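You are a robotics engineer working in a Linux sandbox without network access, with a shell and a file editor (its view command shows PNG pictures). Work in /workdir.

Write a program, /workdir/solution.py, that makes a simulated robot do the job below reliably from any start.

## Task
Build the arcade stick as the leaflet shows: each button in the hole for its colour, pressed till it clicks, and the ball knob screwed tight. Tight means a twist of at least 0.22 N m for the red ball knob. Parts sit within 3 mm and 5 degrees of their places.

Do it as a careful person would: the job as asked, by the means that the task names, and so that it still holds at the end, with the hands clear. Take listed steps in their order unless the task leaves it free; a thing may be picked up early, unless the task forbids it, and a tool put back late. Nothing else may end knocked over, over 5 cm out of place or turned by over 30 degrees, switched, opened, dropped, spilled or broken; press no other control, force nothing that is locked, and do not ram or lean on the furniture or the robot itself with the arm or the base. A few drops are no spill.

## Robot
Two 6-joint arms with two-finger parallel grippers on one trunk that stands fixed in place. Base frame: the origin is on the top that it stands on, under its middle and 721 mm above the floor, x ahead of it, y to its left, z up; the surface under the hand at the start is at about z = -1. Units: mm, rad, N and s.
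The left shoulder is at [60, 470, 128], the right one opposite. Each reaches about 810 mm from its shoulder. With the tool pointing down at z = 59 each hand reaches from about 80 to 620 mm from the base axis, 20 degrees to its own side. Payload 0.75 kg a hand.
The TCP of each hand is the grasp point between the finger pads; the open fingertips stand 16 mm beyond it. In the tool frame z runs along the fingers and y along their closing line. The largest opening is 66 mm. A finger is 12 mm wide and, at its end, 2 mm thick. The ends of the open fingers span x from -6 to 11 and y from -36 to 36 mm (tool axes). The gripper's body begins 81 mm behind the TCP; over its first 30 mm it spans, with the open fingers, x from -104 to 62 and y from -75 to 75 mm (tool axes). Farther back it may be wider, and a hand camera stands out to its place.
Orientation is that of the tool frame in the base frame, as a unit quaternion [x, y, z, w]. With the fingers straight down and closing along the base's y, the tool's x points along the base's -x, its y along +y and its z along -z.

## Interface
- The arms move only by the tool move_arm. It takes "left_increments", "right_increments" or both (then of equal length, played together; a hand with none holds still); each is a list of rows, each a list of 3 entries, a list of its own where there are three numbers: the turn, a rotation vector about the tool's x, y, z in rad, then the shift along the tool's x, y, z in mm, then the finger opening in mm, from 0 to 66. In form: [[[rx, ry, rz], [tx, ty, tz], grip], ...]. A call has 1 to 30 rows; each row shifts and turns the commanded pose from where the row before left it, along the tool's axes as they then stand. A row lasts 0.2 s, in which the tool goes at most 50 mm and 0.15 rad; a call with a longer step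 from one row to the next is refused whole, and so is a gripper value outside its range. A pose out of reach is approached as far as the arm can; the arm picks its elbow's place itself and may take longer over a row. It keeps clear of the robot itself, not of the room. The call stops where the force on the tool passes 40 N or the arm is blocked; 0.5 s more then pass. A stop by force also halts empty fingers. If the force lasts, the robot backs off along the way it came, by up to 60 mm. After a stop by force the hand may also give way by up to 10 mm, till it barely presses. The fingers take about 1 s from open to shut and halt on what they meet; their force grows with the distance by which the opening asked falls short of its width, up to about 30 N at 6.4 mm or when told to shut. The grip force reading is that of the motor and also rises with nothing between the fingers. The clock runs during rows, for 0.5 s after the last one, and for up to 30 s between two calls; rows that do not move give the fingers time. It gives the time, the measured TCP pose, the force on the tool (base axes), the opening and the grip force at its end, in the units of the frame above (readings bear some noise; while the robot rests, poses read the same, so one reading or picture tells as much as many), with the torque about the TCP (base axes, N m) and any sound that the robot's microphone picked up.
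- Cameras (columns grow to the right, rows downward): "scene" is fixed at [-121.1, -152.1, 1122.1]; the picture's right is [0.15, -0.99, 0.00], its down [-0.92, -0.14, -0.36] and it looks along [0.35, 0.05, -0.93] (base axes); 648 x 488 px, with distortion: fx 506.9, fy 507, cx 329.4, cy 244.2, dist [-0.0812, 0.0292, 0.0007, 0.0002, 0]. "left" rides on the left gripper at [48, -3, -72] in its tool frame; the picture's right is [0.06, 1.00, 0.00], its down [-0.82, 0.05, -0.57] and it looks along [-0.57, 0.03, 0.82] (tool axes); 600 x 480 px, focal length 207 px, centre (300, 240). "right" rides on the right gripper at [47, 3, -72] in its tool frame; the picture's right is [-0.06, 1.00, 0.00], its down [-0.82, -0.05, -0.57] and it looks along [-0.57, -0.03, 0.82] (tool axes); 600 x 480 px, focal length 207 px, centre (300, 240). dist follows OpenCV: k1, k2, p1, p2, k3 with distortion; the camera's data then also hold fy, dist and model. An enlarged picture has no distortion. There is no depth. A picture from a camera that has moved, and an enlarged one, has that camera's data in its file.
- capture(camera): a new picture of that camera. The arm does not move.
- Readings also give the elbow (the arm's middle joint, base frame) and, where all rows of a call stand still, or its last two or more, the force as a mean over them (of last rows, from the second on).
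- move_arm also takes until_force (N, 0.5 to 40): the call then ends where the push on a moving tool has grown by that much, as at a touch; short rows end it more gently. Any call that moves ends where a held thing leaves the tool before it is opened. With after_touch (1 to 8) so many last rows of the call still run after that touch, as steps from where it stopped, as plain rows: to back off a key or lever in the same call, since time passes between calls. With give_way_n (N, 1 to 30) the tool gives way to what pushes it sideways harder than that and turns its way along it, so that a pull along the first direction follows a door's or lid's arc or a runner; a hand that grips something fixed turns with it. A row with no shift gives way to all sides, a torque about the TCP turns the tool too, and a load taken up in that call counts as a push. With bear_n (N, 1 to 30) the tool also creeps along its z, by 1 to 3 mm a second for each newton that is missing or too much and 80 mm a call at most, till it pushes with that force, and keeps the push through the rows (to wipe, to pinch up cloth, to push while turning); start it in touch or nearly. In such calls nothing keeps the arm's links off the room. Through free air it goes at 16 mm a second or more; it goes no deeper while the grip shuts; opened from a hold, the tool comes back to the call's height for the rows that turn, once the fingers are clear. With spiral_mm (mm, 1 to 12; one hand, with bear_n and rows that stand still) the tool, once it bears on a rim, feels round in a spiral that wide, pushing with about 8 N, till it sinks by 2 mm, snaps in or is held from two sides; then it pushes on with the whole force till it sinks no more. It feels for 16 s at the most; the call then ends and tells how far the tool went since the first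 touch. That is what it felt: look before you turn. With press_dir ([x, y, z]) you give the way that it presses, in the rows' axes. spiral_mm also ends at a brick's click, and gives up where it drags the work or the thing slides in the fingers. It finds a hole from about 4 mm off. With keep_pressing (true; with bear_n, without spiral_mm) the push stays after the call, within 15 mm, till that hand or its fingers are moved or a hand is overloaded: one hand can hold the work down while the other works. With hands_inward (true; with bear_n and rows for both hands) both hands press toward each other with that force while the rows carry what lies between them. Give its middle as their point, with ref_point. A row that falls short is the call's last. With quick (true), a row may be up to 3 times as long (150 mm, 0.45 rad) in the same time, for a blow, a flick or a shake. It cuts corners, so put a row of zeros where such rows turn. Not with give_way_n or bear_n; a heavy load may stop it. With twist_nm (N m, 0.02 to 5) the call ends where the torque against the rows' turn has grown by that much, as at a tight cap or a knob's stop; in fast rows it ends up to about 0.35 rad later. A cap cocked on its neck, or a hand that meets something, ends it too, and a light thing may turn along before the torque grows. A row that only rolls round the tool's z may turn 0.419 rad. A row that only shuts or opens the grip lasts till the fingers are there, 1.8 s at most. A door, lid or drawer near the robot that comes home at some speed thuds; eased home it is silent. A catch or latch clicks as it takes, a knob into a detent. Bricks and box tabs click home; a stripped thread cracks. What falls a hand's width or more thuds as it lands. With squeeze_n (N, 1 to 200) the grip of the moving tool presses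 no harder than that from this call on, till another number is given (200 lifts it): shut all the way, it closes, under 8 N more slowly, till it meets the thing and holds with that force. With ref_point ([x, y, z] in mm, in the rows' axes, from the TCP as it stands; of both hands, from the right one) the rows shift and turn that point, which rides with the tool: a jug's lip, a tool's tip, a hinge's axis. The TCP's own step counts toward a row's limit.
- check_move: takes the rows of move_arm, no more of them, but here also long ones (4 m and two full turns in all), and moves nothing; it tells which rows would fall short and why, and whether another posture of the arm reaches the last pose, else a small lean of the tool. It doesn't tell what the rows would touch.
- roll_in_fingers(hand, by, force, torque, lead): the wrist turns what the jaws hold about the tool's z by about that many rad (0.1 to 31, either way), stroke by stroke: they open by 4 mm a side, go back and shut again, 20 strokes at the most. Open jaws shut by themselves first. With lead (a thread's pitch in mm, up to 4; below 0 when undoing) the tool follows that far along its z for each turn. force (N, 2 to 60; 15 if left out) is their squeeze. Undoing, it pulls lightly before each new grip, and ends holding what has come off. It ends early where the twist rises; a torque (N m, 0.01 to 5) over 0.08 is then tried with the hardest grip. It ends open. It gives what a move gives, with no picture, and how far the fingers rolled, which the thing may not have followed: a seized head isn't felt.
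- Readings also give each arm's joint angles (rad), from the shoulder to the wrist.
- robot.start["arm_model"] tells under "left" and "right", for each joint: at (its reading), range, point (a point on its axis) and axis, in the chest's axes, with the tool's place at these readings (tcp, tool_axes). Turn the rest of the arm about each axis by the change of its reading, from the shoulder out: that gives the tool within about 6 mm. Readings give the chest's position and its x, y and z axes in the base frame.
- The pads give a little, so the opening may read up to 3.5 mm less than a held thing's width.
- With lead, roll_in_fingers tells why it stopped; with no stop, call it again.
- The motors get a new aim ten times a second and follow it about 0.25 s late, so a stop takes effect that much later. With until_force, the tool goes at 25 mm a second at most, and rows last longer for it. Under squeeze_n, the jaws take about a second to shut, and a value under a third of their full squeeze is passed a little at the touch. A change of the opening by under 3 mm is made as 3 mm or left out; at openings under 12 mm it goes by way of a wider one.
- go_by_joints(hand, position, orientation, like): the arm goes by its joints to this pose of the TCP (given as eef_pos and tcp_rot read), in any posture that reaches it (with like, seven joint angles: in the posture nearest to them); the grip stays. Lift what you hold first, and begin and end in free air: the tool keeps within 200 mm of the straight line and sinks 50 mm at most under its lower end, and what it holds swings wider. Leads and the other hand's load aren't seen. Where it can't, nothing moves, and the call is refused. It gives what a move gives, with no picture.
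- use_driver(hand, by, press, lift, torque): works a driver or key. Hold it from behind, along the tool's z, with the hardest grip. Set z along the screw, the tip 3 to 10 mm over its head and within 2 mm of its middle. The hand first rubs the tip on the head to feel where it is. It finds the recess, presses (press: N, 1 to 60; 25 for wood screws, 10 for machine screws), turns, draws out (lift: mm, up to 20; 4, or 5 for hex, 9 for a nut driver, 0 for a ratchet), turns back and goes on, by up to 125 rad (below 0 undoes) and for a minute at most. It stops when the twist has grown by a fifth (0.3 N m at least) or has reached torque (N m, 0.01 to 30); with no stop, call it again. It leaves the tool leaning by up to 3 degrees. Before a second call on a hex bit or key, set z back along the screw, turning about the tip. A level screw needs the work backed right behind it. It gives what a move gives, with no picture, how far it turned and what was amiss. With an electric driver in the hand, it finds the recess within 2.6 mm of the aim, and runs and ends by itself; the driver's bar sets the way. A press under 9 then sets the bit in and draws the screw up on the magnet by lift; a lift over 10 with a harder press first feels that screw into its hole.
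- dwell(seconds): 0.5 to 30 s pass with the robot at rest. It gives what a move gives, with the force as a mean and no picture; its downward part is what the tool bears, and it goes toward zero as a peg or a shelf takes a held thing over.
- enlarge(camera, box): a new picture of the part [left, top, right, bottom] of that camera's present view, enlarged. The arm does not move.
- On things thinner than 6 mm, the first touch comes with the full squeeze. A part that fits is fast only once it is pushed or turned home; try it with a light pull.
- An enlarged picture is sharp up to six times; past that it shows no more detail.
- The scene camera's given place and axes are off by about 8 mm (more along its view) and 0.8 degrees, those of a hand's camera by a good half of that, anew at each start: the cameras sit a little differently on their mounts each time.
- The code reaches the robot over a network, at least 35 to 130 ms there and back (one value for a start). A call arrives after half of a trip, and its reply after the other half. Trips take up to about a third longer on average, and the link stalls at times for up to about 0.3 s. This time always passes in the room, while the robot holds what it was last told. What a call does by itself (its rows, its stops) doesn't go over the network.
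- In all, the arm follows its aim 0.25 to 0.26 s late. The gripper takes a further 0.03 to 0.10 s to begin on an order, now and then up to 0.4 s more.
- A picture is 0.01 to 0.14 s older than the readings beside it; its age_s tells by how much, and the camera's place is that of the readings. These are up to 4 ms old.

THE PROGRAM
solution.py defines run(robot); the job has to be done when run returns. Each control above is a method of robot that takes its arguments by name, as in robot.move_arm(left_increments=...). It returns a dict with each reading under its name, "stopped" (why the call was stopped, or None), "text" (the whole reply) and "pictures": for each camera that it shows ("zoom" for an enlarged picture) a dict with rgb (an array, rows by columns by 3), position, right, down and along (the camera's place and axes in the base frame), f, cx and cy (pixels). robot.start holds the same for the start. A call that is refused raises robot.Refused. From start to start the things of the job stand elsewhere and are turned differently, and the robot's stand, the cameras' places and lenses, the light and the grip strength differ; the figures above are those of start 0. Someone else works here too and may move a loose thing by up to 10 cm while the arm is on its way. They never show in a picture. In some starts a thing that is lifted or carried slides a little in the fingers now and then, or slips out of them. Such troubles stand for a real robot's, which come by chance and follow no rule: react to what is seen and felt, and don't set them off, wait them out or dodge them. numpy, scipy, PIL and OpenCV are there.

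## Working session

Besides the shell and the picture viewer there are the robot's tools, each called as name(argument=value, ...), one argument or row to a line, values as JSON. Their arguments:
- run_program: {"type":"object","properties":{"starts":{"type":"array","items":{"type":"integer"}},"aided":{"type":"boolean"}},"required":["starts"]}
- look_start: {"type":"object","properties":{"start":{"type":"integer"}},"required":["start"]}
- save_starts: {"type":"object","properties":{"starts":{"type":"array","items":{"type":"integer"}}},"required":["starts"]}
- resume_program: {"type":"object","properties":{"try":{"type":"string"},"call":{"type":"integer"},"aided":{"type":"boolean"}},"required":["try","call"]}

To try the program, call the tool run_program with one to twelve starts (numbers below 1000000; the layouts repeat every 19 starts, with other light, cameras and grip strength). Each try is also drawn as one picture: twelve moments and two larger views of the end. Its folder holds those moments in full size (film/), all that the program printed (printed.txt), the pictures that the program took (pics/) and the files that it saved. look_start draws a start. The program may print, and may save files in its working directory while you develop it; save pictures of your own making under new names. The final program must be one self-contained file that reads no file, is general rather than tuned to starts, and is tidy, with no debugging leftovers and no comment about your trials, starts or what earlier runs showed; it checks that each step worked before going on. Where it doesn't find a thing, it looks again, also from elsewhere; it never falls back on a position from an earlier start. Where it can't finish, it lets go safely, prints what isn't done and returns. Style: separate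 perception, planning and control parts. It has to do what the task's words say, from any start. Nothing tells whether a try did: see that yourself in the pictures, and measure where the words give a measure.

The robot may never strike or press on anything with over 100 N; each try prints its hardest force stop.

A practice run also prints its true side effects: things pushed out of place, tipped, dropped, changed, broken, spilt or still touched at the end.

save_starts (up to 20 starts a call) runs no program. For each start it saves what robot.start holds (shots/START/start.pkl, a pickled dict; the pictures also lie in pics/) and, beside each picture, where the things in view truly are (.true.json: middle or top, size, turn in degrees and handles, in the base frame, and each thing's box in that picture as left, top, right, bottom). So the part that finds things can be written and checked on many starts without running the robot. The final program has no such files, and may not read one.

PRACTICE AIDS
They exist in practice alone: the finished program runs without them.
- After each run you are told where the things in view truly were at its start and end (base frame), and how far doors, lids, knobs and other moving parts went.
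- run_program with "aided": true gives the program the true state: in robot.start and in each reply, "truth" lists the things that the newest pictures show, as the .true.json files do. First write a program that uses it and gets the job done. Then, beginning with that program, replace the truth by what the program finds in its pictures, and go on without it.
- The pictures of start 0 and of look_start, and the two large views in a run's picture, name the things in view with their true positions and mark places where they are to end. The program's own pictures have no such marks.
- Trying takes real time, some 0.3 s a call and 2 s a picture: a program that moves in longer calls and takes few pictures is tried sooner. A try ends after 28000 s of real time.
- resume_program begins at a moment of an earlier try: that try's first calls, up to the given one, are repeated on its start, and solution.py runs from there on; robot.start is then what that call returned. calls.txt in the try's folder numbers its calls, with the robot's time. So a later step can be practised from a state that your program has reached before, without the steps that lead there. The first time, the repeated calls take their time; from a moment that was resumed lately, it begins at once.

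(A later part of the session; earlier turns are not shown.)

```bash
cd /workdir/dev && cat src/50_job.py; cat dbg.py; cat build.sh; cat e1.py
```

```text
# ======================================================================================
# The job
# ======================================================================================

@dataclass
class Load:
    """A part in a hand, with its pose in the tool frame."""

    kind: Kind
    hold: np.ndarray


class Job:
    """Looks, takes and fits, one step of the leaflet after the other."""

    def __init__(self, robot):
        self.arms = {side: Arm(robot, side) for side in ("left", "right")}
        self.scene = None
        self.steps = []
        self.kinds = []

    # ---------------------------------------------------------------- getting ready

    def prepare(self):
        for arm in self.arms.values():
            arm.rebase()
        found = {}
        for arm in (self.arms["right"], self.arms["left"]):
            self.make_way_for(arm)
            found[arm] = self.calibrate(arm)
        self.join_frames(found)
        self.steps = leaflet(self.scene.scale)
        self.kinds = list(dict.fromkeys(step.kind for step in self.steps))

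    def park(self, arm):
        goal = pointing_down((250, arm.outward * 380, 210), -arm.outward * 0.6)
        if norm((arm.pose - goal)[:3, 3]) > 30:
            arm.move(within_reach(arm, at_height(arm.pose, max(arm.pose[2, 3], 170))), goal)

    def make_way_for(self, arm):
        for other in self.arms.values():
            if other is not arm:
                self.park(other)

    def calibrate(self, arm):
        """Finds the camera's mount from the fingers, then the joints' errors from the case."""
        for x, y in ((280, 0), (370, 0), (200, 0), (280, 100), (280, -100)):
            arm.move(looking_at(arm, np.array([x, y, CASE_HEIGHT]), 280, 0))
            views = []
            for opening in (8, 36, 64):
                arm.open_to(opening)
                views.append(arm.look([120, 130, 480, 418], fingers=True))
            fingers = fit_fingers(views, arm.mount)
            if fingers.support < 0.6:
                continue
            arm.mount = inverse(fingers.pose)
            sightings = self.sight_case(arm)
            if len(sightings) < 6:
                continue
            result = calibrate(arm.chain, fingers, sightings)
            if np.median(result.misfit) < 3:
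                arm.offsets, arm.mount = result.offsets, result.mount
                return result
        raise Setback("the case was not found")

    def sight_case(self, arm):
        """Looks at the case from where the hand is and from seven other postures."""
        sightings, case, stay = [], None, 0
        for posture in (None, (290, 0, 0.45), (210, -0.9, 0.25), (200, 0, 0), (330, 0.2, 0.7),
                        (190, 0, 0.45), (200, 1.05, 0.25), (190, 1.7, -0.1)):
            if posture:
                distance, turn, lean = posture
                middle = np.r_[case[:2, 3], CASE_HEIGHT]
                goal = looking_at(arm, middle, distance,
                                  radial_heading(arm, middle) + arm.outward * turn, lean)
                if goal is None:
                    continue
                arm.move(at_height(goal, max(goal[2, 3], 150)), pause=1)
            view = arm.look()
            fit = find_case_freely(view)
            if fit is None and case is None:
                break
            if fit:
                stay += case is not None and apart(case, fit.pose) > 28
                if case is None:
                    arm.balance = arm.balance * plate_balance(view, fit.pose)
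                case = fit.pose
                sightings.append((view.joints, inverse(view.pose) @ case, stay))
        return sightings

    def join_frames(self, found):
        """Turns each arm's frame about its waist so that both have the case at one place."""
        swings = [np.cross(arm.chain.axes[0], result.case[:3, 3] - arm.chain.shoulder)[:2]
                  for arm, result in found.items()]
        first, second = (result.case for result in found.values())
        turns = np.linalg.solve(np.c_[swings[0], -swings[1]], (second - first)[:2, 3])
        for arm, turn in zip(found, turns):
            arm.offsets[0] += turn
        waist = frame(arm.chain.shoulder)
        case = waist @ frame(turn=arm.chain.axes[0] * turn) @ inverse(waist) @ second
        self.scene = Scene(at_height(case, (first + second)[2, 3] / 2),
                           np.mean([result.scale for result in found.values()]))

    # ---------------------------------------------------------------- looking

    def travel(self, arm, goal, **options):
        self.make_way_for(arm)
        load = arm.load and Item(arm.load.kind, arm.pose @ arm.load.hold)
        arm.move(*route(arm, self.scene, goal, load), **options)

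    def survey(self, arm, place, distance=310, kinds=None, fallen=False):
        """Looks down on a place and notes the loose parts there."""
        goal = looking_at(arm, np.array([*place, self.scene.board]), distance,
                          -arm.outward * 1.5, ahead=0.08)
        if goal is None:
            return
        self.travel(arm, goal, grip=WIDEST, pause=1)
        view = arm.look([100, 0, 500, 320])
        self.scene.loose = distinct(self.scene.loose
                                    + find_parts(view, self.scene, kinds or self.kinds, fallen))

    def find(self, kind):
        """A loose part of this kind; looks for one if none is known."""
        home = self.arms[kind.side]
        for places in ((), ((290, 230), (290, 360)), ((290, 60), (420, 280), (170, 280))):
            for x, y in places:
                self.survey(home, (x, home.outward * y))
            items = [item for item in self.scene.loose if item.kind is kind]
            if items:
                return max(items, key=lambda item: item.merit - abs(item.pose[1, 3]) / 500)
        raise Setback(f"no {kind.name} was found")

    def recheck(self, arm, item, margin):
        """Looks at a loose part from close by and notes where it is."""
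        seen = refit_loose(arm.look_closely(item.hull(), margin), self.scene, item)
        if seen.merit < 0.55:
            self.scene.loose.remove(item)
            raise Setback(f"the {item.kind.name} is not where it was")
        item.pose, item.merit = seen.pose, seen.merit

    def check_load(self, arm):
        """Looks at the part in the hand and notes how it sits."""
        load = arm.load
        self.feel_load(arm)
        view = arm.look_closely(carry(arm.pose @ load.hold, load.kind.shape.hull()), 12)
        seen = refit_held(view, load.kind, arm.pose, load.hold)
        if seen.merit > 0.5:
            load.hold = inverse(arm.pose) @ seen.pose

    def feel_load(self, arm):
        kind = arm.load.kind
        if arm.opening < 2 * kind.shape.radius - 9:
            arm.load = None
            raise Setback(f"the {kind.name} is not in the fingers")

    def check_case(self, arm, step):
        """Looks at the case near a step's place; tells whether it is about where it was."""
        view = arm.look()
        if arm.load:
            view.hide(carry(arm.pose @ arm.load.hold, arm.load.kind.shape.hull()))
        fit = refit_case(view, self.scene, self.scene.case)
        if fit:
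            place = frame((*step.place, 0))
            self.scene.case = frame((fit.pose @ place)[:3, 3],
                                    bearing(fit.pose[:, 0]) * UP) @ inverse(place)
        return fit is not None

    def find_case(self, arm):
        """Looks for the case after it has been moved."""
        middle = self.scene.case[:3, 3]
        for shift in ((0, 0), (90, 0), (-70, 0), (0, 100), (0, -100)):
            goal = looking_at(arm, middle + (*shift, 0), 320, -arm.outward * 0.2, ahead=0.04)
            if goal is None:
                continue
            self.travel(arm, goal, pause=1)
            view = arm.look()
            if arm.load:
                view.hide(carry(arm.pose @ arm.load.hold, arm.load.kind.shape.hull()))
            fit = find_case_again(view, self.scene)
            if fit:
                self.scene.case = frame(fit.pose[:3, 3], bearing(fit.pose[:, 0]) * UP)
                return
        raise Setback("the case was not found")

    # ---------------------------------------------------------------- taking

    def take(self, arm, item, grip):
        kind, hold = item.kind, hold_for(item.kind, grip.lean)

        def tool():
            heading = grip.heading
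            if kind.role == "rest":
                heading += wrapped(2 * (bearing(item.pose[:, 0]) - heading)) / 2
            return tool_for(item.pose[:3, 3], heading, hold)

        self.travel(arm, raised(tool(), HOVER), grip=2 * kind.shape.radius + 14, pause=1)
        self.recheck(arm, item, 20)
        arm.move(raised(tool(), 10), raised(tool(), 1), step=10, pause=1)
        self.recheck(arm, item, 10)
        arm.settle(raised(tool(), 0.7), sideways=1.0, upward=1.0)
        arm.open_to(0)
        arm.load = Load(kind, inverse(arm.pose) @ tool() @ hold)
        arm.load.hold[1, 3] = 0
        self.scene.loose.remove(item)
        arm.move(raised(tool(), HOVER), step=12)
        self.check_load(arm)

    def let_go(self, arm, rise=HOVER):
        kind = arm.load.kind
        arm.relax()
        arm.open_to(2 * kind.shape.radius + 7)
        arm.load = None
        arm.move(raised(arm.pose, 14), within_reach(arm, raised(arm.pose, rise)), step=14)

    def put_down(self, arm, spot):
        load = arm.load
        heading = place_heading(arm, self.scene, load.kind, spot, load.hold, 20)
        if heading is None:
            raise Setback("no place to put the part down")
        self.travel(arm, raised(tool_for(spot[:3, 3], heading, load.hold), 16), pause=1)
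        self.check_load(arm)
        arm.move(raised(tool_for(spot[:3, 3], heading, load.hold), -2), step=6, learn=False)
        self.scene.loose.append(Item(load.kind, frame((*(arm.pose @ load.hold)[:2, 3], spot[2, 3]),
                                                      heading * UP)))
        self.let_go(arm)

    def fetch(self, step):
        """Gets the step's part into a hand that reaches its place."""
        for _ in range(3):
            item = self.find(step.kind)
            arms = sorted(self.arms.values(), key=lambda arm: norm(arm.chain.shoulder - item.middle))
            staged = self.scene.over_plate(item.middle)
            plan = plan_direct(arms, self.scene, item, step, (0, 0.2, 0.35, 0.5) if staged else (0, 0.2))
            if plan:
                self.take(plan[0], item, plan[1])
                return plan[0]
            spot = free_spot(arms, self.scene, item)
            self.take(arms[0], item, Grip(pick_heading(arms[0], self.scene, item, 0), 0))
            self.put_down(arms[0], spot)
        raise Setback("out of reach")

    # ---------------------------------------------------------------- fitting

    def offer(self, arm, step):
        """Brings the held part just over its place; gives the tool's pose at a height of its foot."""
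        load = arm.load
        for _ in range(3):
            heading = fitting_heading(arm, self.scene, step, load.hold)
            if heading is None:
                raise Setback("out of reach")

            def tool(height):
                place, turned = self.scene.place_of(step, height), heading
                if load.kind.role == "rest":
                    turned += wrapped(2 * (bearing(place[:, 0]) - heading)) / 2
                return tool_for(place[:3, 3], turned, load.hold)

            aside = 0 if load.kind.role != "button" else 24
            ahead = frame(aside * np.array([np.cos(heading), np.sin(heading), 0]))
            self.travel(arm, within_reach(arm, ahead @ tool(step.entry + (22 if aside else 14))), pause=1)
            self.check_load(arm)
            if self.check_case(arm, step):
                return tool
            self.find_case(arm)
        raise Setback("the case was not found")

    def depth(self, arm):
        """The height of the held part's foot over the plate."""
        return (arm.pose @ arm.load.hold - self.scene.case)[2, 3]

    def enter(self, arm, step):
        for _ in range(4):
            tool = self.offer(arm, step)
            arm.move(tool(step.entry + 15), step=12)
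            arm.move(tool(step.entry + 4), step=6)
            arm.settle(tool(step.entry + 3.5), arm.load.hold[:3, 3], upward=2)
            if step.kind.role == "ball":
                return tool
            arm.move(tool(step.entry - 8), step=3, learn=False)
            if self.depth(arm) < step.entry - 4.5:
                return tool
        raise Setback("does not go in")

    def fit(self, step):
        arm = self.fetch(step)
        tool = self.enter(arm, step)
        role = step.kind.role
        arm.sounds = ""
        if role == "button":
            arm.move(tool(step.seat), step=4, learn=False)
            for force in (10, 17, 24, 30, 33):
                if "click" in arm.sounds or arm.reply["stopped"]:
                    break
                arm.push(force)
            self.let_go(arm)
        elif role == "rest":
            arm.move(tool(step.seat - 2), step=4, learn=False)
            arm.push(12)
            self.let_go(arm)
        elif role in ("washer", "sleeve"):
            arm.move(tool(26), step=4, learn=False)
            arm.move(tool(6), step=6, learn=False)
            self.let_go(arm, 55)
        else:
            raise SystemExit
        self.scene.fitted.append(step)

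    def work(self):
        for step in self.steps:
            for attempt in range(4):
                if step in self.scene.fitted:
                    break
                try:
                    self.fit(step)
                except Setback as setback:
                    print(f"{step.kind.name}: {setback}")
                    if any(arm.load for arm in self.arms.values()):
                        return


def run(robot):
    job = Job(robot)
    job.prepare()
    job.work()


# ---------------------------------------------------------------- development only
import pickle as _pickle, time as _time, traceback as _tb
np.set_printoptions(precision=2, suppress=True, linewidth=220)
_OUT = [None]; _LOG = [None]
def D(*a):
    print(f'[{len(_LOG[0].calls)-1:4d} {_LOG[0].t:6.1f}]' if _LOG[0] else '', *a, file=_OUT[0], flush=True)
class _Log:
    def __init__(s, robot): s._r = robot; s.start = robot.start; s.Refused = robot.Refused; s.calls = [('start', {}, s.slim(robot.start))]; s.t = 0; s.views = {}; s.notes = []
    def slim(s, r):
        r = dict(r); r['pictures'] = {k: {a: b for a, b in v.items() if a != 'rgb'} for k, v in r.get('pictures', {}).items()}; return r
    def __getattr__(s, n):
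        def f(**kw):
            r = getattr(s._r, n)(**kw); s.calls.append((n, kw, s.slim(r))); s.t = r.get('time_s', s.t); return r
        return f
    def save(s): _pickle.dump((s.calls, s.views, s.notes), open('log.pkl', 'wb'))
_look = Arm.look
def _look2(self, *a, **k):
    v = _look(self, *a, **k); v.id = len(_LOG[0].calls) - 1
    _LOG[0].views[v.id] = dict(side=self.side, pose=v.pose, joints=v.joints, opening=v.opening, balance=self.balance, tool=self.pose); return v
Arm.look = _look2

import functools as _ft, io as _io, os as _os
def _hook(owner, name, after=None, before=None):
    g = globals(); f = g[name] if owner is None else getattr(owner, name)
    @_ft.wraps(f)
    def w(*a, **k):
        if before: before(*a, **k)
        r = f(*a, **k)
        if after:
            try: after(r, *a, **k)
            except Exception: D('HOOK', name, _tb.format_exc()[-300:])
        return r
    g.__setitem__(name, w) if owner is None else setattr(owner, name, w)
def _r(x, n=1): return np.round(np.asarray(x, float), n).tolist()
def _note(*a): _LOG[0].notes.append(a)
_JOB = [None]; _STEP = [None]
def _rel(a):
    j, st = _JOB[0], _STEP[0]
    if j is None or st is None: return ''
    P = carry(a.pose, a.load.hold[:3, 3] if a.load else FINGERTIP) - j.scene.place_of(st, 0)[:3, 3]
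    return ('foot ' if a.load else 'tip ') + str(_r(P)) if norm(P[:2]) < 40 else ''
def _snd(a): return {k: v for k, v in a.reply.items() if not k.startswith(('left', 'right', 'chest', 'text', 'pict', 'time', 'truth', 'arm_model', 'stops so')) and v} or ''
class _P(_pickle.Pickler):
    def persistent_id(s, o):
        if o is _LOG[0]: return 'robot'
        if isinstance(o, type) and globals().get(o.__name__) is o and o.__module__ == __name__: return o.__name__
class _U(_pickle.Unpickler):
    def persistent_load(s, p): return _LOG[0] if p == 'robot' else globals()[p]
_BASE = [0]
def _ckpt(job, step):
    _JOB[0], _STEP[0] = job, step; n = _BASE[0] + len(_LOG[0].calls) - 1
    with open(f'ck{n}.pkl', 'wb') as f: _P(f).dump(job)
    D('=== STEP', job.steps.index(step), step.kind.name, 'ck', n); _LOG[0].save()
_hook(Job, 'fit', before=_ckpt)
_hook(Setback, '__init__', before=lambda s, *a: D('SETBACK', *a))
_hook(None, 'fit_fingers', lambda r, v, m: D('fingers', r.shown, r.matched, _r(six(m @ r.pose) * [1, 1, 1, 1e3, 1e3, 1e3])))
_hook(None, 'find_case_freely', lambda r, v: r or D('NO CASE', v.id))
_hook(None, 'calibrate', lambda k, c, f, S: (D('cal', _r(k.offsets * 1e3), _r(six(k.case), 2), round(k.scale, 4), _r(k.misfit), [int(s[2]) for s in S]), _note('cal', vars(k), S, vars(f))))
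_hook(Job, 'prepare', lambda r, j: D('scene', _r(six(j.scene.case), 2), j.scene.scale, [_r(a.offsets[0] * 1e3) for a in j.arms.values()]))
_hook(None, 'find_parts', lambda r, v, sc, *a, **k: (D('parts', v.id, [(i.kind.name.replace(' button', ''), *_r(i.pose[:3, 3], 0), _r(i.merit, 2), *(['FALLEN'] * int(tilt(i.pose) > .3))) for i in r]), _note('parts', v.id, [(i.kind.name, i.pose, i.merit) for i in r], sc.scale, sc.case, len(sc.fitted))))
_hook(None, 'refit_loose', lambda r, v, sc, i: (D('loose', v.id, _r(r.merit, 2), 'd', _r((r.pose - i.pose)[:3, 3]), 'over board', _r(r.pose[2, 3] - sc.board)), _note('loose', v.id, [(i.kind.name, r.pose, r.merit)], sc.scale, sc.case, i.pose)))
def _held(r, v, k, tool, hold):
    h = inverse(tool) @ r.pose; D('held', v.id, _r(r.merit, 2), 'waist', _r(carry(h, k.waist * UP)), 'tilt', _r(np.degrees(h[:2, 2])), 'open', v.opening); _note('held', v.id, [(k.name, r.pose, r.merit)], _JOB[0].scene.scale, tool, hold)
_hook(None, 'refit_held', _held)
_hook(None, 'refit_case', lambda r, v, sc, g, *a: (D('case', v.id, r and (int(r.shown), r.matched, _r(six(inverse(g) @ r.pose) * [1, 1, 1, 1e3, 1e3, 1e3]))), _note('case', v.id, r.pose if r else g, sc.scale, len(sc.fitted), g)))
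_hook(Job, 'take', before=lambda j, a, i, g: D('take', a.side, _r(i.pose[:3, 3]), 'heading', _r(np.degrees(g.heading)), 'lean', _r(g.lean, 2)))
_hook(Arm, 'move', lambda r, a, *g, **k: _JOB[0] and D('  move', a.side[0], _r(a.pose[:3, 3], 0), 'err', _r((a.pose - g[-1])[:3, 3]), 'F', _r(a.force, 0), _rel(a), _snd(a)))
_hook(Arm, 'step_down', lambda r, a, t, g, p, *b, **k: _JOB[0] and D('  down', _r(t), 'err', _r(-a.miss(g, p)), 'F', _r(a.force, 0), _rel(a), _snd(a)))
_hook(Arm, 'push', lambda r, a, f, *b, **k: D('  push', f, 'F', _r(a.force), _rel(a), _snd(a)))
_hook(Arm, 'relax', lambda r, a: D('  relax F', _r(a.force), _rel(a), _snd(a)))
_hook(Arm, 'open_to', lambda r, a, o, **k: _JOB[0] and D('  open', _r(o), a.opening, a.reply[a.side + '_grasp_force'], _rel(a), _snd(a)))
_hook(Arm, 'roll', lambda r, a, **k: D('  roll', k, _rel(a), [l for l in r['text'].split('\n') if not l.startswith(('left', 'right', 'chest', 'time', 'truth'))], _snd(a)))
_run = run
def run(robot):
    _OUT[0] = open('out.txt', 'w'); r = _LOG[0] = _Log(robot); t = _time.time()
    try:
        if robot.start['time_s'] > 0 and 'RESUME' in globals():
            _BASE[0] = RESUME[1]; job = _JOB[0] = _U(open(f'/workdir/runs/{RESUME[0]}/ck{RESUME[1]}.pkl', 'rb')).load()
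            globals().get('resumed', Job.work)(job)
        else: _run(r)
    except SystemExit: pass
    except Exception: D(_tb.format_exc()); print(_tb.format_exc()[-700:])
    finally: r.save(); print('calls', len(r.calls), 'sim', r.t, 'real', round(_time.time() - t), 'cpu', round(_time.process_time()))
#!/bin/bash
# build.sh [experiment.py]  -> ../solution.py with logging ; build.sh final -> clean
cd /workdir/dev
cat src/*.py > lib.py
if [ "$1" = final ]; then cp lib.py ../solution.py; else cat lib.py $1 dbg.py > ../solution.py; fi
python3 -c "import ast;ast.parse(open('../solution.py').read())" && wc -l ../solution.py
RESUME=('014_start18',551)
def resumed(job):
    step=leaflet(job.scene.scale)[-1];_STEP[0]=step
    arm=job.arms['left'];arm.rebase()
    item=job.find(job.steps[-1].kind);kind=item.kind=step.kind;hold=hold_for(kind,0);h=pick_heading(arm,job.scene,item,0)
    tool=lambda:tool_for(item.pose[:3,3],h,hold);P=carry(hold,kind.waist*UP)
    job.travel(arm,raised(tool(),HOVER),grip=50,pause=2);job.recheck(arm,item,20)
    arm.move(raised(tool(),14),step=10);arm.lower(tool(),P,7)
    arm.open_to(0,squeeze_n=14);arm.load=Load(kind,hold);job.scene.loose.remove(item);arm.move(raised(tool(),HOVER),step=12,pause=2);job.check_load(arm)
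    place=job.scene.place_of(step,0)[:3,3];h=radial_heading(arm,place)
    tool=lambda z:tool_for(job.scene.place_of(step,z)[:3,3],h,arm.load.hold)
    job.travel(arm,tool(step.entry+20),pause=2);job.check_load(arm);job.check_case(arm,step)
    P=arm.load.hold[:3,3];place=job.scene.place_of(step,0)[:3,3]
    arm.lower(tool(step.entry+2.5),P,6);arm.lower(tool(step.entry-5),P,4,7)
    arm.open_to(48)
    def ball():
        v=arm.look_closely(carry(frame(place+35*UP),kind.shape.hull()),12)
        it=fit_outline([v],kind.shape,frame(place+35*UP),(3,3,3,0,0,0));D('ball',_r(it.pose[:3,3]-place,2),_r(it.support,2),[(t['yaw'],t['tilt']) for t in _LOG[0].calls[-1][2]['truth'] if 'ball' in t['name']]);return it.pose[2,3]-place[2]
    def spin(a,n,**o):
        arm._read(arm.robot.move_arm(left_increments=[[[0,0,a/n],[0,0,0],arm.grip]]*n+[[[0,0,0],[0,0,0],arm.grip]]*2,**o));arm.command=arm.command@frame(turn=(0,0,a))
        D('spin',a,_r(arm.joints[5],2),_r(arm.force,0),arm.reply['left_torque'][2],_r(arm.lead[5]*1e3),arm.opening,_rel(arm),_snd(arm));return arm.reply['left_torque'][2]
    z=ball();arm.load.hold=frame((0,0,0))@inverse(pointing_down(kind.waist*UP,0,0))
    for k in range(9):
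        arm.move(raised(arm.pose,11));spin(arm.joints[5]-2.4,12)
        g=pointing_down(place+(z+kind.waist)*UP,bearing(-arm.pose[:,0]));arm.lower(g,np.zeros(3),5)
        arm.open_to(0)
        for i in range(2):
            if arm.force[2]<7: arm.push(6,np.zeros(3))
        done=False
        if z>34: spin(4.8,12)
        else:
            for i in range(16):
                if spin(.3,1)>0.17: done=True;break
        if done: break
        arm.relax();arm.open_to(48);z=ball()
    for i in range(14*done):
        if i==3: arm.open_to(0,squeeze_n=200)
        spin(0.07,2)
        D([arm.robot.dwell(seconds=0.5)['left_torque'][2] for _ in range(2)])
    arm.relax();arm.open_to(50);ball()
    arm.load=None;arm.move(raised(arm.pose,50),pause=2);job.check_case(arm,step)
```

```bash
cd /workdir; ls; ls dev; cat dev/lg dev/sh.py dev/off.py
```

```text
dev
pics
runs
shots
solution.py
start0
base0.py
build.sh
dbg.py
e.py
e1.py
e2.py
h.py
kin0.py
lg
lib.py
mont.py
off.py
old
p1.py
p2.py
p3.py
p4.py
plot.py
q1.py
q2.py
q3.py
q4.py
q5.py
q6.py
q7.py
q8.py
sh.py
src
startviews.pkl
sv.py
t.png
tile.py
v0.py
v1.py
x.py
x1.py
x1b.py
x2.py
x3.py
#!/bin/bash
# lg RUN from to [grep]
d=$(ls -d /workdir/runs/$1* | tail -1)
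sed -e "s/{'stops so far[^}]*}//; s/'stops so far': '[^']*',\? \?//; s/\.0\([],]\)/\1/g; s/, /,/g" $d/out.txt | awk -v a=${2:-0} -v b=${3:-99999} '{s=$0; sub(/^\[ */,"",s); n=s+0; if ((n>=a && n<=b) || $0 !~ /^\[/) {sub(/^\[ *[0-9]+ +[0-9.]+\] */,"",$0); print n, $0}}' | grep -E "${4:-.}" | cut -c1-${W:-220}
from off import *
# sh.py RUN ids...  : draws logged fits
ims=[]
for a in sys.argv[1:]:
    if a.startswith('r'): r=Run(a[1:]+'*');continue
    i=int(a);v=r.view(i);ns=[n for n in r.notes if isinstance(n[1],int) and n[1]==i];its=[];lab=''
    for n in ns[-1:]:
        K={s.kind.name:s.kind for s in leaflet(n[3])}
        if n[0]=='case': its=[(CaseShape(n[3]),n[2])]
        else: its=[(K[k].shape,p) for k,p,m in n[2]];lab=str([round(float(m),2) for k,p,m in n[2]])
    ims.append(draw(v,its,label=lab))
tile(ims,3 if len(ims)>4 or len(ims)==3 else 2,.7 if len(ims)>4 or len(ims)==3 else 1)
from lib import *
import lib,pickle,glob,json,plot,sys,os
np.set_printoptions(precision=2,suppress=True,linewidth=200)
class Run:
    def __init__(s,name):
        s.dir=glob.glob(f'/workdir/runs/{name}')[0];s.calls,s.meta,s.notes=pickle.load(open(s.dir+'/log.pkl','rb'))
        fs=sorted(glob.glob(s.dir+'/pics/*.png'),key=lambda f:int(os.path.basename(f).split('_')[0]))
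        ids=[i for i,c in enumerate(s.calls) if c[0] in('capture','enlarge')]
        s.files=dict(zip(ids[::-1],fs[::-1]));s.truth=s.calls[0][2].get('truth')
    def view(s,i,fingers=False):
        p=dict(next(iter(s.calls[i][2]['pictures'].values())));p['rgb']=cv2.imread(s.files[i])[...,::-1];m=s.meta[i]
        v=View(p,m['pose'],m['joints'],m['opening'],m['balance']);v.bgr=p['rgb'][...,::-1].copy();v.id=i;v.side=m['side'];v.tool=m['tool']
        if not fingers:
            for o in finger_outlines(v.opening): v.hide(carry(m['tool'],o),convex=False)
        return v
def draw(v,items=(),crop=None,size=None,label=''):
    im=v.bgr;o=np.zeros(2);k=1
    if crop is not None:
        c=v.pixels(np.array(crop[0],float));h=crop[1]*v.focal/carry(inverse(v.pose),crop[0])[2];k=size/2/h;o=c-h
        im=cv2.warpAffine(im,np.array([[k,0,-o[0]*k],[0,k,-o[1]*k]]),(size,size),flags=cv2.INTER_CUBIC)
    im=im.copy()
    for (shape,pose),col in zip(items,[(255,0,255),(255,255,0),(0,255,0)]*20):
        e=shape.edges(carry(inverse(pose),v.pose[:3,3]),v)
        for p in (v.pixels(carry(pose,e.points))-o)*k:
            if abs(p).max()<5000: cv2.circle(im,tuple((p*16).astype(int).tolist()),10,col,-1,cv2.LINE_AA,4)
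    cv2.putText(im,f'{v.id} {label}',(3,14),0,.45,(0,255,255),1,cv2.LINE_AA);return im
class _U(pickle.Unpickler):
    def persistent_load(s,p): return None if p=='robot' else getattr(lib,p)
def job_at(r,n):
    cs=sorted(int(os.path.basename(f)[2:-4]) for f in glob.glob(r.dir+'/ck*.pkl'))
    return _U(open(r.dir+f'/ck{max(c for c in cs if c<=n)}.pkl','rb')).load()
def tile(ims,n=2,k=1):
    ims=[cv2.resize(i,None,fx=k,fy=k,interpolation=cv2.INTER_AREA) for i in ims];ims+=[ims[0]*0]*(-len(ims)%n)
    cv2.imwrite('/workdir/dev/t.png',np.vstack([np.hstack(ims[i:i+n]) for i in range(0,len(ims),n)]))
```

```bash
cd /workdir/dev && ls ../runs; W=150 ./lg 014 50 190 | head -120
```

```text
002_start0
003_start0
004_start3
005_start0
005_start3
006_start0
006_start14
006_start3
007_start3
008_start12
008_start3
008_start7
009_start3
010_start3
011_start3
011_start7
012_start3
013_start3
014_start18
015_start18
016_start18
017_start18
018_start18
019_start18
50 loose 50 0.95 d [5.2,4.3,6.8] over board -0.5
51 move l [91,253,42] err [0.1,-1,0.9] F [0,0,3]  
52 loose 52 0.94 d [0.4,0.2,0.1] over board -0.4
53 move l [91,254,41] err [0.1,-0,0.2] F [0,-0,3]  
54 open 0.0 24.7 32.6  
55 move l [91,253,72] err [0.1,-1.2,-0.3] F [-1,-1,-4]  
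56 held 56 0.83 waist [3.8,-0.1,14.7] tilt [0.8,-0.3] open 24.7
57 move l [291,-44,115] err [0.4,-0.9,13.3] F [4,-6,2] foot [10.6,-23.6,35.2] 
58 held 58 0.93 waist [3.7,0,14.4] tilt [0.1,-0.1] open 24.7
59 case 59 (303,286,[0.2,0,-0.3,0.1,-0.2,0.6])
60 move l [281,-21,90] err [-0.1,0.1,-4.8] F [5,-12,-1] foot [-0.2,0.4,10.3] 
61 move l [280,-21,83] err [-0.3,0.5,-0.3] F [5,-11,2] foot [-0.3,0.6,3.7] 
62 move l [280,-21,81] err [-0.4,0.2,-1.6] F [2,-5,-1] foot [-0.3,0.3,1.9] 
63 move l [281,-21,70] err [0.2,-0.2,-1.6] F [1,-1,3] foot [0.3,-0.2,-9.6] 
64 move l [281,-21,62] err [0.4,-0,1.2] F [-0,-3,10] foot [0.5,-0,-17.8] 
65 push 10 F [-2.2,5.3,7.9] foot [0.3,-0.2,-17.8] 
66 push 17 F [-1.2,3,14] foot [0.2,-0.1,-18] 
67 push 24 F [1.2,-2.2,16.3] foot [-0,0.3,-18.1] 
68 push 30 F [0.4,-2.3,22] foot [-0,0.3,-19.1] {'heard': 'snap'}
69 push 33 F [1.1,-1.8,26.4] foot [-0.1,0.6,-21.6] 
70 relax F [-3.9,7.4,-8.8] foot [-0,0.7,-21.3] 
71 open 33.3 33.7 0.1 foot [-0,0.6,-21.2] 
72 move l [281,-20,87] err [-0.2,0.1,-3.7] F [0,0,-3] tip [-0.3,0.9,29.9] 
72 === STEP 1 small black button ck 72
72 take left [110.7,167.6,1.8] heading -60.5 lean 0.0
73 move l [112,164,73] err [-0.9,-0.6,1] F [1,-0,2]  
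74 loose 74 0.83 d [1.6,1,-1.1] over board -1.8
75 move l [114,166,40] err [0.3,0.7,0.5] F [0,-1,3]  
76 loose 76 0.87 d [-0,0,0.6] over board -1.3
77 open 0.0 24.7 32.9  
78 move l [114,165,71] err [-0,-0.7,0.1] F [0,-2,-5]  
79 held 79 0.91 waist [3.7,0,14.3] tilt [2,0.2] open 24.7
80 move l [264,-65,97] err [3.1,-0.8,-4.1] F [1,-6,1] foot [-11.2,-4.8,17.9] 
81 held 81 0.78 waist [3.8,0,13.7] tilt [1.7,0.1] open 24.7
82 case 82 (242,226,[0.4,0.3,2.5,1.1,-3.7,-1.9])
83 move l [276,-60,93] err [0.4,0.7,-3.3] F [2,-5,-2] foot [0.3,1.1,11.7] 
84 move l [276,-60,83] err [1,0.6,-2.5] F [7,-16,2] foot [1,0.8,1.6] 
85 move l [275,-60,81] err [-0.1,-0.1,-3.4] F [4,-12,-0] foot [-0.1,0,0.1] 
86 move l [276,-61,93] err [0.2,-0.9,8.4] F [-2,4,-4] foot [0.4,-1.2,11.9] 
87 move l [275,-60,82] err [-0.1,0,-2.6] F [6,-16,1] foot [-0,0.1,0.9] 
88 move l [277,-60,91] err [1.3,0.2,5.8] F [-1,4,-3] foot [1.3,-0,9.2] 
89 move l [276,-60,80] err [0.4,0.5,-4.6] F [3,-7,2] foot [0.3,0.6,-1.1] 
90 move l [275,-60,69] err [-0.6,0.3,-4.3] F [2,-6,-2] foot [-0.7,0.6,-12.3] 
91 move l [275,-60,61] err [-0.4,0.7,-1.3] F [3,-9,-1] foot [-0.5,1,-20.3] 
92 push 10 F [3.5,-8.5,6] foot [0.3,0.4,-21.1] 
93 push 17 F [-1.8,2.2,11] foot [0.4,0.3,-21.5] 
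94 push 24 F [-4.5,11.9,9.5] foot [0,0.5,-22.4] {'heard': 'snap'}
95 push 30 F [-1.4,4.2,18.7] foot [-0,0.5,-22.9] 
96 push 33 F [-0.1,-0.8,23.3] foot [-0.2,0.4,-24.7] 
97 relax F [-1.7,2,-6.5] foot [-0.3,0.5,-24.3] 
98 open 33.3 33.5 0.1 foot [-0.1,0.5,-22.6] 
99 move l [275,-60,91] err [-0.3,0.2,0.7] F [-5,13,-2] tip [-0.2,0.7,32] 
99 === STEP 2 small black button ck 99
99 take left [78.4,300.3,2] heading -163.8 lean 0.2
100 move l [78,301,73] err [0.5,0.7,0.1] F [-1,0,4]  
101 loose 101 0.98 d [0.7,1.2,-0.3] over board -3.5
102 move l [80,302,42] err [1.2,0.4,0.2] F [-1,1,4]  
103 loose 103 0.99 d [0,0.1,0.3] over board -3.2
104 move l [79,302,42] err [0.2,0.7,-0.3] F [-2,5,-1]  
105 open 0.0 24.7 33.2  
106 move l [79,301,74] err [1,-0.1,0.6] F [0,-2,-6]  
107 held 107 0.97 waist [4.2,0.1,14.3] tilt [-11.4,-0.1] open 24.7
108 move l [274,-106,98] err [1.5,-1.9,-6.6] F [0,-1,2] foot [0.3,-10.4,15.4] 
109 held 109 0.95 waist [4.3,0.1,14.3] tilt [-11.1,-0.6] open 24.7
110 case 110 (223,213,[-0.8,-0.3,-2.5,-0.1,2.5,1.6])
111 move l [275,-95,91] err [1.2,-0.3,-3.4] F [5,-14,2] foot [1.1,-0.2,11.6] 
112 move l [274,-94,80] err [-0.4,0.7,-4.3] F [4,-10,-1] foot [-0.6,0.8,-0.2] 
113 move l [274,-95,87] err [0.3,-0.6,4.1] F [-1,4,-3] foot [0.3,-0.7,7.6] 
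114 move l [274,-95,83] err [0.3,-0.4,-0.7] F [6,-13,1] foot [0.3,-0.5,2.8] 
115 move l [274,-94,86] err [-0.6,1.1,2.2] F [-1,4,-4] foot [-0.7,1.4,5.7] 
116 move l [274,-94,80] err [-0.4,0.8,-3.8] F [3,-10,-0] foot [-0.6,0.9,-0.2] 
117 move l [274,-95,86] err [0.2,0.1,3.1] F [-3,10,-2] foot [0.1,0,6.6] 
118 move l [274,-95,72] err [-0.3,0.3,-0.3] F [1,-2,2] foot [-0.4,0.4,-8.3] 
119 move l [274,-95,61] err [-0,0.1,0.5] F [2,-4,7] foot [-0.1,0.1,-18.6] 
120 push 10 F [-0.8,2.8,5.1] foot [0.2,-0.7,-18.4] 
121 push 17 F [-0.2,1.5,14.9] foot [0.3,-0.6,-19.1] 
122 push 24 F [1.9,-4.8,17.4] foot [0.3,-0.2,-20.2] {'heard': 'snap'}
123 push 30 F [-3.5,8.6,20.6] foot [0.2,0.1,-21.5] 
124 push 33 F [2.2,-5.7,28.9] foot [0.3,0.3,-21.5] {'stopped': 'stopped in row 4 (left hand): the force on the tool passed its limit at 40 N (the read
125 relax F [4.4,-9.9,6.8] foot [0.3,0.1,-21.5] 
126 open 33.3 33.3 0.1 foot [-1.7,-1,-21.5] 
127 move l [272,-94,85] err [-0,1.8,-5.7] F [-1,4,-3] tip [-1.9,0.1,27.5] 
127 === STEP 3 small white button ck 127
127 take left [100.2,212.3,2.8] heading -101.1 lean 0.0
128 move l [99,210,73] err [-0.4,1,0.2] F [1,-1,4]  
129 loose 129 0.97 d [0.8,1.4,-0.4] over board -0.2
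130 move l [101,210,42] err [0.4,-0.4,0.5] F [0,-1,4]  
131 loose 131 0.96 d [0.3,-0.1,0] over board -0.2
132 open 0.0 24.5 32.7  
133 move l [100,210,73] err [-0.2,-0.2,0.8] F [1,0,-6]  
134 held 134 0.93 waist [3.6,0.1,15] tilt [0.1,-0.1] open 24.5
135 move l [147,50,95] err [1,1.1,-0.6] F [-2,7,-0]  
136 held 136 0.84 waist [3.7,0.1,14.9] tilt [0.1,-0.1] open 24.5
137 move l [145,48,79] err [-0.3,-0.5,1.4] F [0,1,10]  
138 relax F [0.9,2.4,3.4]  
139 open 33.3 33.5 0.0  
140 move l [145,48,110] err [-0.2,0,-1.6] F [0,-0,-4]  
140 take right [144.5,51.9,40.7] heading 50.8 lean 0.0
141 move l [248,378,209] err [-1.9,-1.7,-1.3] F [5,-2,2]  
142 move r [148,56,109] err [1.3,1.6,-1.5] F [-1,-12,-1]  
143 loose 143 0.99 d [0.3,-0.2,0.6] over board 38.8
144 move r [148,57,79] err [1.1,2.6,-1.7] F [0,3,3]  
145 loose 145 0.87 d [0.1,-0.1,-0.4] over board 38.3
146 move r [148,57,78] err [1.2,2.6,-1.4] F [2,10,1]  
147 move r [148,57,78] err [1.1,2.6,-1.4] F [2,8,0]  
148 move r [148,56,75] err [1.1,2,-4] F [2,12,1]  
149 move r [147,56,75] err [-0.6,1.7,-4.5] F [1,6,-2]  
150 move r [148,56,75] err [0.5,1.9,-4.7] F [2,12,-0]  
151 open 0.0 24.7 33.5  
152 move r [148,57,108] err [0.5,2.6,-2.5] F [-0,-2,-4]  
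153 held 153 0.93 waist [4.1,-0,9.7] tilt [0.3,-0.2] open 24.7
154 move r [283,-104,95] err [1.1,1.5,-2.2] F [0,1,3] foot [10,23.6,19.9] 
155 held 155 0.95 waist [4.1,-0,9.6] tilt [0.5,-0.2] open 24.7
156 case 156 (238,226,[-0.1,0.5,1.5,-0.2,-0.3,-7.4])
157 move r [273,-125,88] err [1.3,3,-2.8] F [3,7,-0] foot [1.2,2.9,12.2] 
158 move r [274,-125,84] err [1.7,3.4,4] F [3,5,-0] foot [1.9,3.6,8] 
159 move r [275,-125,83] err [2.6,3,3.3] F [2,5,1] foot [2.7,3.4,6.8] 
160 move r [274,-125,83] err [1.9,3,3.3] F [2,1,-1] foot [2.1,3.3,6.8] 
161 move r [274,-125,82] err [1.3,3.5,2.6] F [2,4,1] foot [1.4,3.9,6.1] 
162 move r [273,-126,82] err [0.8,2.4,2.2] F [1,2,0] foot [0.9,2.6,5.7] 
```

View /workdir/start0/pics/000_scene.png

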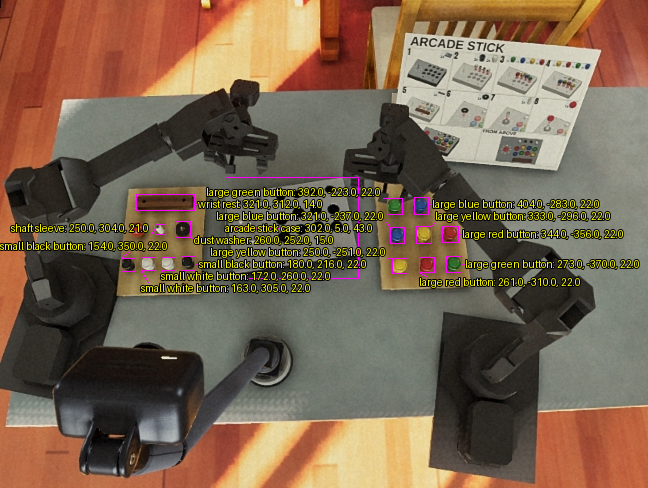

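```bash
cd /workdir/dev && W=150 ./lg 014 505 560 | grep -v "^[0-9]* parts" | tail -48; echo; W=150 ./lg 019 0 200 | awk 'NR<32 || NR>75' | head -90
```

```text
517 move l [216,62,99] err [-1.1,-0.3,-1.1] F [-1,0,-3] foot [-1.2,-0.3,45.3] 
518 move l [217,62,99] err [-0.6,-0.4,-1] F [-0,1,-4] foot [-0.6,-0.4,45.4] 
519 move l [217,62,99] err [-0.6,-0.3,-1] F [-1,0,-3] foot [-0.6,-0.2,45.4] 
520 move l [217,62,99] err [-0.6,-0.4,-0.9] F [1,-3,-3] foot [-0.6,-0.4,45.5] 
521 move l [217,62,99] err [-0.6,-0.4,-0.9] F [1,-3,-3] foot [-0.6,-0.4,45.5] 
522 move l [217,62,89] err [-0.4,-0.5,0.4] F [0,-0,3] foot [-0.4,-0.4,35.3] 
523 move l [218,62,80] err [0.2,-0.1,-0.4] F [1,-1,2] foot [0.2,-0,25.6] 
524 move l [218,62,60] err [0.4,-0.1,-0.2] F [2,-1,3] foot [0.4,-0.1,5.8] 
525 relax F [0,0.8,-0.4] foot [0.4,0,5.7] 
526 open 43.2 43.5 0.1 foot [0.4,0,5.7] 
527 move l [217,62,112] err [-1.4,-0.6,-2.8] F [0,-0,-3] tip [-1.4,-0.4,54.6] 
527 === STEP 14 shaft sleeve ck 527
527 take left [177,260.5,3.2] heading -80.8 lean 0.0
528 move l [176,258,67] err [-1.8,0.2,-0.4] F [-0,-0,4]  
529 loose 529 0.96 d [0.3,-0.7,-3.7] over board -3.5
530 move l [177,256,32] err [-0.4,-1.2,-0.3] F [0,-0,3]  
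531 loose 531 0.94 d [0.1,0.6,1.8] over board -1.7
532 move l [178,257,34] err [-0.2,-0.5,-0.4] F [2,-5,-2]  
533 open 0.0 12.9 32.7  
534 move l [178,257,65] err [0.2,-0.4,-0.6] F [0,-0,-6]  
535 held 535 0.82 waist [6.5,0.2,4.6] tilt [4.7,0.2] open 12.9
536 move l [215,58,120] err [-1.6,1.3,-4.6] F [-2,7,-2] foot [-1.7,1.5,52.3] 
537 held 537 0.56 waist [6.9,0.2,6.6] tilt [7.3,0.5] open 12.9
538 case 538 (161,149,[-0.1,0.6,-0.5,-0,-0.2,0.9])
539 move l [217,56,126] err [-0.1,0,-1.1] F [-2,6,-2] foot [-0.3,0.1,56.8] 
540 move l [217,55,116] err [-0.1,-1.3,0.1] F [0,-1,2] foot [-0.2,-1.3,47] 
541 move l [217,55,115] err [-0.4,-1.1,-0.2] F [3,-7,1] foot [-0.5,-1.1,46.2] 
542 move l [216,58,112] err [-1.2,1.8,-3] F [2,-5,-1] foot [-1.4,2,43.5] 
543 move l [217,57,115] err [-0.6,0.5,-0.2] F [1,-1,-3] foot [-0.7,0.6,46.2] 
544 move l [218,54,117] err [0.6,-1.7,1.3] F [-0,2,-4] foot [0.7,-1.9,47.7] 
545 move l [217,58,114] err [-0.4,1.7,-1] F [3,-9,1] foot [-0.5,1.8,45.4] 
546 move l [218,56,103] err [0.1,-0.3,-0.7] F [0,-1,2] foot [0,-0.3,34.2] 
547 move l [217,57,94] err [-0.2,0.6,-0.9] F [1,-0,5] foot [-0.2,0.6,25.1] 
548 move l [217,57,76] err [-0.3,1.2,0.8] F [0,0,4] foot [-0.3,1.3,6.8] 
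549 relax F [1.5,-1.4,-0.1] foot [-0.4,1.3,6.6] 
550 open 21.3 21.4 0.0 foot [-0.4,1.3,6.6] 
551 move l [216,58,126] err [-0.8,0.4,-4.2] F [-0,-0,-3] tip [-0.7,-0.1,70.6] 
551 === STEP 15 ball knob ck 551
551 take left [164.7,310,1.8] heading -56.8 lean 0.0
552 move l [166,310,54] err [0.9,0.2,-0.9] F [-1,-0,3]  
553 loose 553 1.0 d [0.2,1.4,-0.5] over board -1.2
554 move l [166,311,24] err [1.2,-0.3,0.8] F [-0,-0,3]  
555 loose 555 1.0 d [0.2,0.3,0.6] over board -0.6
556 move l [165,312,23] err [0.3,-0.1,0] F [1,-0,3]  
557 open 0.0 30.6 32.7  
558 move l [164,311,55] err [-0.7,-0.5,0.4] F [1,-1,-6]  
559 held 559 1.0 waist [0.4,0,5.5] tilt [-0,-0.2] open 30.6
560 move l [213,66,114] err [-2,2.6,-4.5] F [-2,6,-1] foot [-2.2,2.8,52.4] 

2 move l [166,311,54] err [1.3,1,0.1] F [-0,-0,3]  
3 loose 3 1.0 d [0.1,1.6,1.2] over board 0.6
4 move l [166,312,38] err [1.6,0.1,1.4] F [0,-1,4]  
5 down 7.7 err [1.2,0.5,7.3] F [0,-1,4]  
6 down 7.3 err [-0.7,-0.1,-0.2] F [-0,-0,3]  
7 open 0.0 30.4 12.0  
8 move l [165,311,57] err [0.3,-0.4,1.9] F [0,-1,-6]  
9 held 9 0.98 waist [-0.4,-0,3.4] tilt [-0,-0] open 30.3
10 move l [214,63,121] err [-0.9,-1,-0] F [-2,7,-2] foot [-1,-0.9,62.9] 
11 held 11 0.83 waist [-0.4,0,3.5] tilt [-0,-0] open 30.3
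12 case 12 (167,154,[0.1,-0.4,0.1,-0.3,0.5,-1.2])
13 down 5.8 err [0.1,-2.1,15.5] F [0,-1,3] foot [0.1,-2.1,60.9] 
14 down 5.2 err [-0.5,-0.3,9.5] F [1,-1,2] foot [-0.5,-0.3,54.9] 
15 down 4.7 err [0.2,0.2,4.8] F [0,-0,1] foot [0.2,0.2,50.2] 
16 down 4.8 err [-0,0.8,0.8] F [0,-1,2] foot [-0,0.8,46.2] 
17 down 4.2 err [0.3,0.3,3.8] F [1,-1,2] foot [0.3,0.3,41.7] 
18 down 3.8 err [0.3,-0,-0.6] F [2,-2,3] foot [0.3,-0,37.3] 
19 open 48.0 48.5 0.0 foot [0,0.4,36.2] 
20 ball [0.26,0.08,37.37] 0.87 [(-87,0)]
21 move l [215,64,105] err [0.3,-0.2,-0.7] F [1,-2,-2] foot [0.1,0.5,50] 
22 spin -2.3770001393594864 2.4 [1,-2,-3] -0.02 5.2 48.5 foot [-0.1,1,50.9] 
23 down 4.5 err [0.2,-0.9,12] F [0,-1,3] foot [0.1,-0.8,49.4] 
24 down 6.0 err [0.1,-0.5,6.3] F [0,-1,4] foot [0,-0.4,43.7] 
25 down 6.3 err [-0.2,0.5,-0.1] F [1,-1,2] foot [-0.3,0.6,37.2] 
26 open 0.0 28.6 12.9 foot [0.2,0.5,35] 
27 push 6 F [0.4,-0.5,4.9] foot [0.2,0.5,35] 
28 push 6 F [1.8,-3.3,7.9] foot [0.1,1,33] 
29 spin 4.8 -2.4 [1,-2,4] 0.04 -3.4 27.4 foot [-0.6,0.6,29.2] 
30 relax F [-0.3,-0.9,-0.4] foot [-0.6,0.8,29.3] 
31 open 48.0 48.3 0.0 foot [-0.6,1.1,29.3] 
32 ball [0.12,0.13,37.06] 1.0 [(-2,0)]
77 move l [215,64,95] err [-0.4,0.8,-0.9] F [-0,-0,-4] foot [-0.3,1.4,40.3] 
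78 spin -4.802999807872817 2.4 [0,-1,-3] 0.01 2.9 47.8 foot [0.6,1.3,42.6] 
79 down 4.3 err [1.4,-0.2,6.9] F [-1,2,0] foot [1.1,0.2,40.9] 
80 down 6.9 err [0.3,-0.3,1.9] F [1,-1,2] foot [-0,0.1,35.9] 
81 down 1.9 err [0.2,0.1,-0.4] F [1,-1,3] foot [-0.1,0.5,33.6] 
82 open 0.0 28.2 12.5 foot [0,0.8,31.5] 
83 push 6 F [0.8,-0.6,6.7] foot [0.1,1,31] 
84 push 6 F [0.6,0,9.3] foot [0.1,1.2,29.3] 
85 spin 4.8 -2.4 [1,-3,3] 0.05 0.4 26.7 foot [-0.3,1.5,24.3] 
86 relax F [-1.4,2.5,-6.4] foot [-0.3,1.5,24.4] 
87 open 48.0 47.8 0.0 foot [-0.4,2,24.8] 
88 ball [0.28,0.39,33.26] 1.0 [(77,0)]
89 move l [214,65,90] err [-0.6,0.2,-0.7] F [-0,-0,-3] foot [-1.1,2.2,35.1] 
90 spin -4.796000034133931 2.4 [0,-0,-3] -0.01 6.0 47.8 foot [0.1,1.7,39.7] 
91 down 6.4 err [1.1,-0.6,4] F [1,-0,3] foot [0.7,-0.1,37.3] 
92 down 4.0 err [1.3,-0.9,0.2] F [2,-1,2] foot [0.9,-0.4,33.5] 
93 open 0.0 28.1 11.7 foot [-0.6,-0.3,30.7] 
94 push 6 F [-0.6,-0.9,8.1] foot [-0.6,-0.3,30.7] 
95 spin 0.3 2.1 [-0,-2,8] 0.02 2.1 28.1 foot [-0.9,-0.2,30.1] 
96 spin 0.3 1.81 [-2,3,9] 0.04 -4.0 27.9 foot [-1.2,0.1,29.9] 
97 spin 0.3 1.5 [-2,3,6] 0.06 -1.1 27.9 foot [-1.5,0.5,29.8] 
98 spin 0.3 1.2 [-1,3,6] 0.04 0.9 27.9 foot [-1.6,1,29.7] 
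99 spin 0.3 0.91 [-2,6,6] 0.08 -6.0 27.9 foot [-1.3,1.6,29.8] 
100 spin 0.3 0.61 [-2,5,6] 0.05 -3.9 27.9 foot [-1.1,1.9,29.6] 
101 spin 0.3 0.31 [-2,4,5] 0.03 -4.8 27.9 foot [-0.8,2.1,29] 
102 spin 0.3 0.01 [0,1,6] 0.15 -7.7 27.7 foot [-0.5,2.1,28.5] 
103 spin 0.3 -0.29 [-0,0,3] 0.15 -11.5 28.1 foot [-0.2,1.8,27.7] 
104 spin 0.3 -0.59 [0,1,1] 0.16 -4.4 27.0 foot [-0.4,1.9,26.1] 
105 spin 0.3 -0.89 [1,-3,1] 0.1 -2.2 27.5 foot [-0.8,0.7,25.4] 
106 spin 0.3 -1.18 [2,-2,1] 0.19 -15.1 27.0 foot [0,1.7,24.6] 
107 spin 0.07 -1.26 [1,-0,-0] 0.18 -12.1 26.9 foot [0.2,1.9,24.6] 
109 [0.14,0.16]
110 spin 0.07 -1.32 [1,-0,0] 0.22 -18.1 27.0 foot [0.5,1.9,24.4] 
112 [0.19,0.17]
113 spin 0.07 -1.4 [1,-0,-0] 0.15 -9.0 27.4 foot [-0,1.6,24.4] 
115 [0.14,0.1]
116 open 0.0 27.0 31.5 foot [-0,1.6,24.4] 
117 spin 0.07 -1.45 [1,-2,0] 0.39 -27.0 27.0 foot [-0,1.6,24.4] 
119 [0.33,0.27]
120 spin 0.07 -1.54 [-0,1,-0] 0.1 -6.0 26.9 foot [-0.7,1.2,24.4] 
122 [0.07,0.05]
123 spin 0.07 -1.59 [-2,1,-0] 0.36 -24.0 26.5 foot [-1.4,1.1,24.1] 
125 [0.27,0.26]
126 spin 0.07 -1.66 [-3,1,-0] 0.47 -31.0 26.5 foot [-1.7,1.1,24] 
128 [0.36,0.32]
129 spin 0.07 -1.72 [-2,1,0] 0.48 -34.0 26.5 foot [-1.8,1.2,24] 
131 [0.4,0.33]
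132 spin 0.07 -1.79 [-2,1,0] 0.54 -33.0 26.5 foot [-1.9,1.3,24] 
134 [0.44,0.39]
135 spin 0.07 -1.86 [-2,1,0] 0.64 -40.0 26.5 foot [-2,1.4,24] 
137 [0.52,0.41]
138 spin 0.07 -1.92 [-2,1,-0] 0.66 -44.0 26.5 foot [-2,1.5,23.9] 
140 [0.57,0.48]
141 spin 0.07 -2.02 [-3,4,0] 0.15 -16.0 26.5 foot [-3.2,1.9,24.2] 
143 [0.15,0.15]
144 spin 0.07 -2.09 [-5,6,0] 0.34 -16.0 26.4 foot [-4.4,2.2,23.9] 
146 [0.33,0.28]
147 spin 0.07 -2.16 [-5,6,0] 0.42 -20.0 26.2 foot [-4.8,2.8,23.8] 
149 [0.26,0.28]
```

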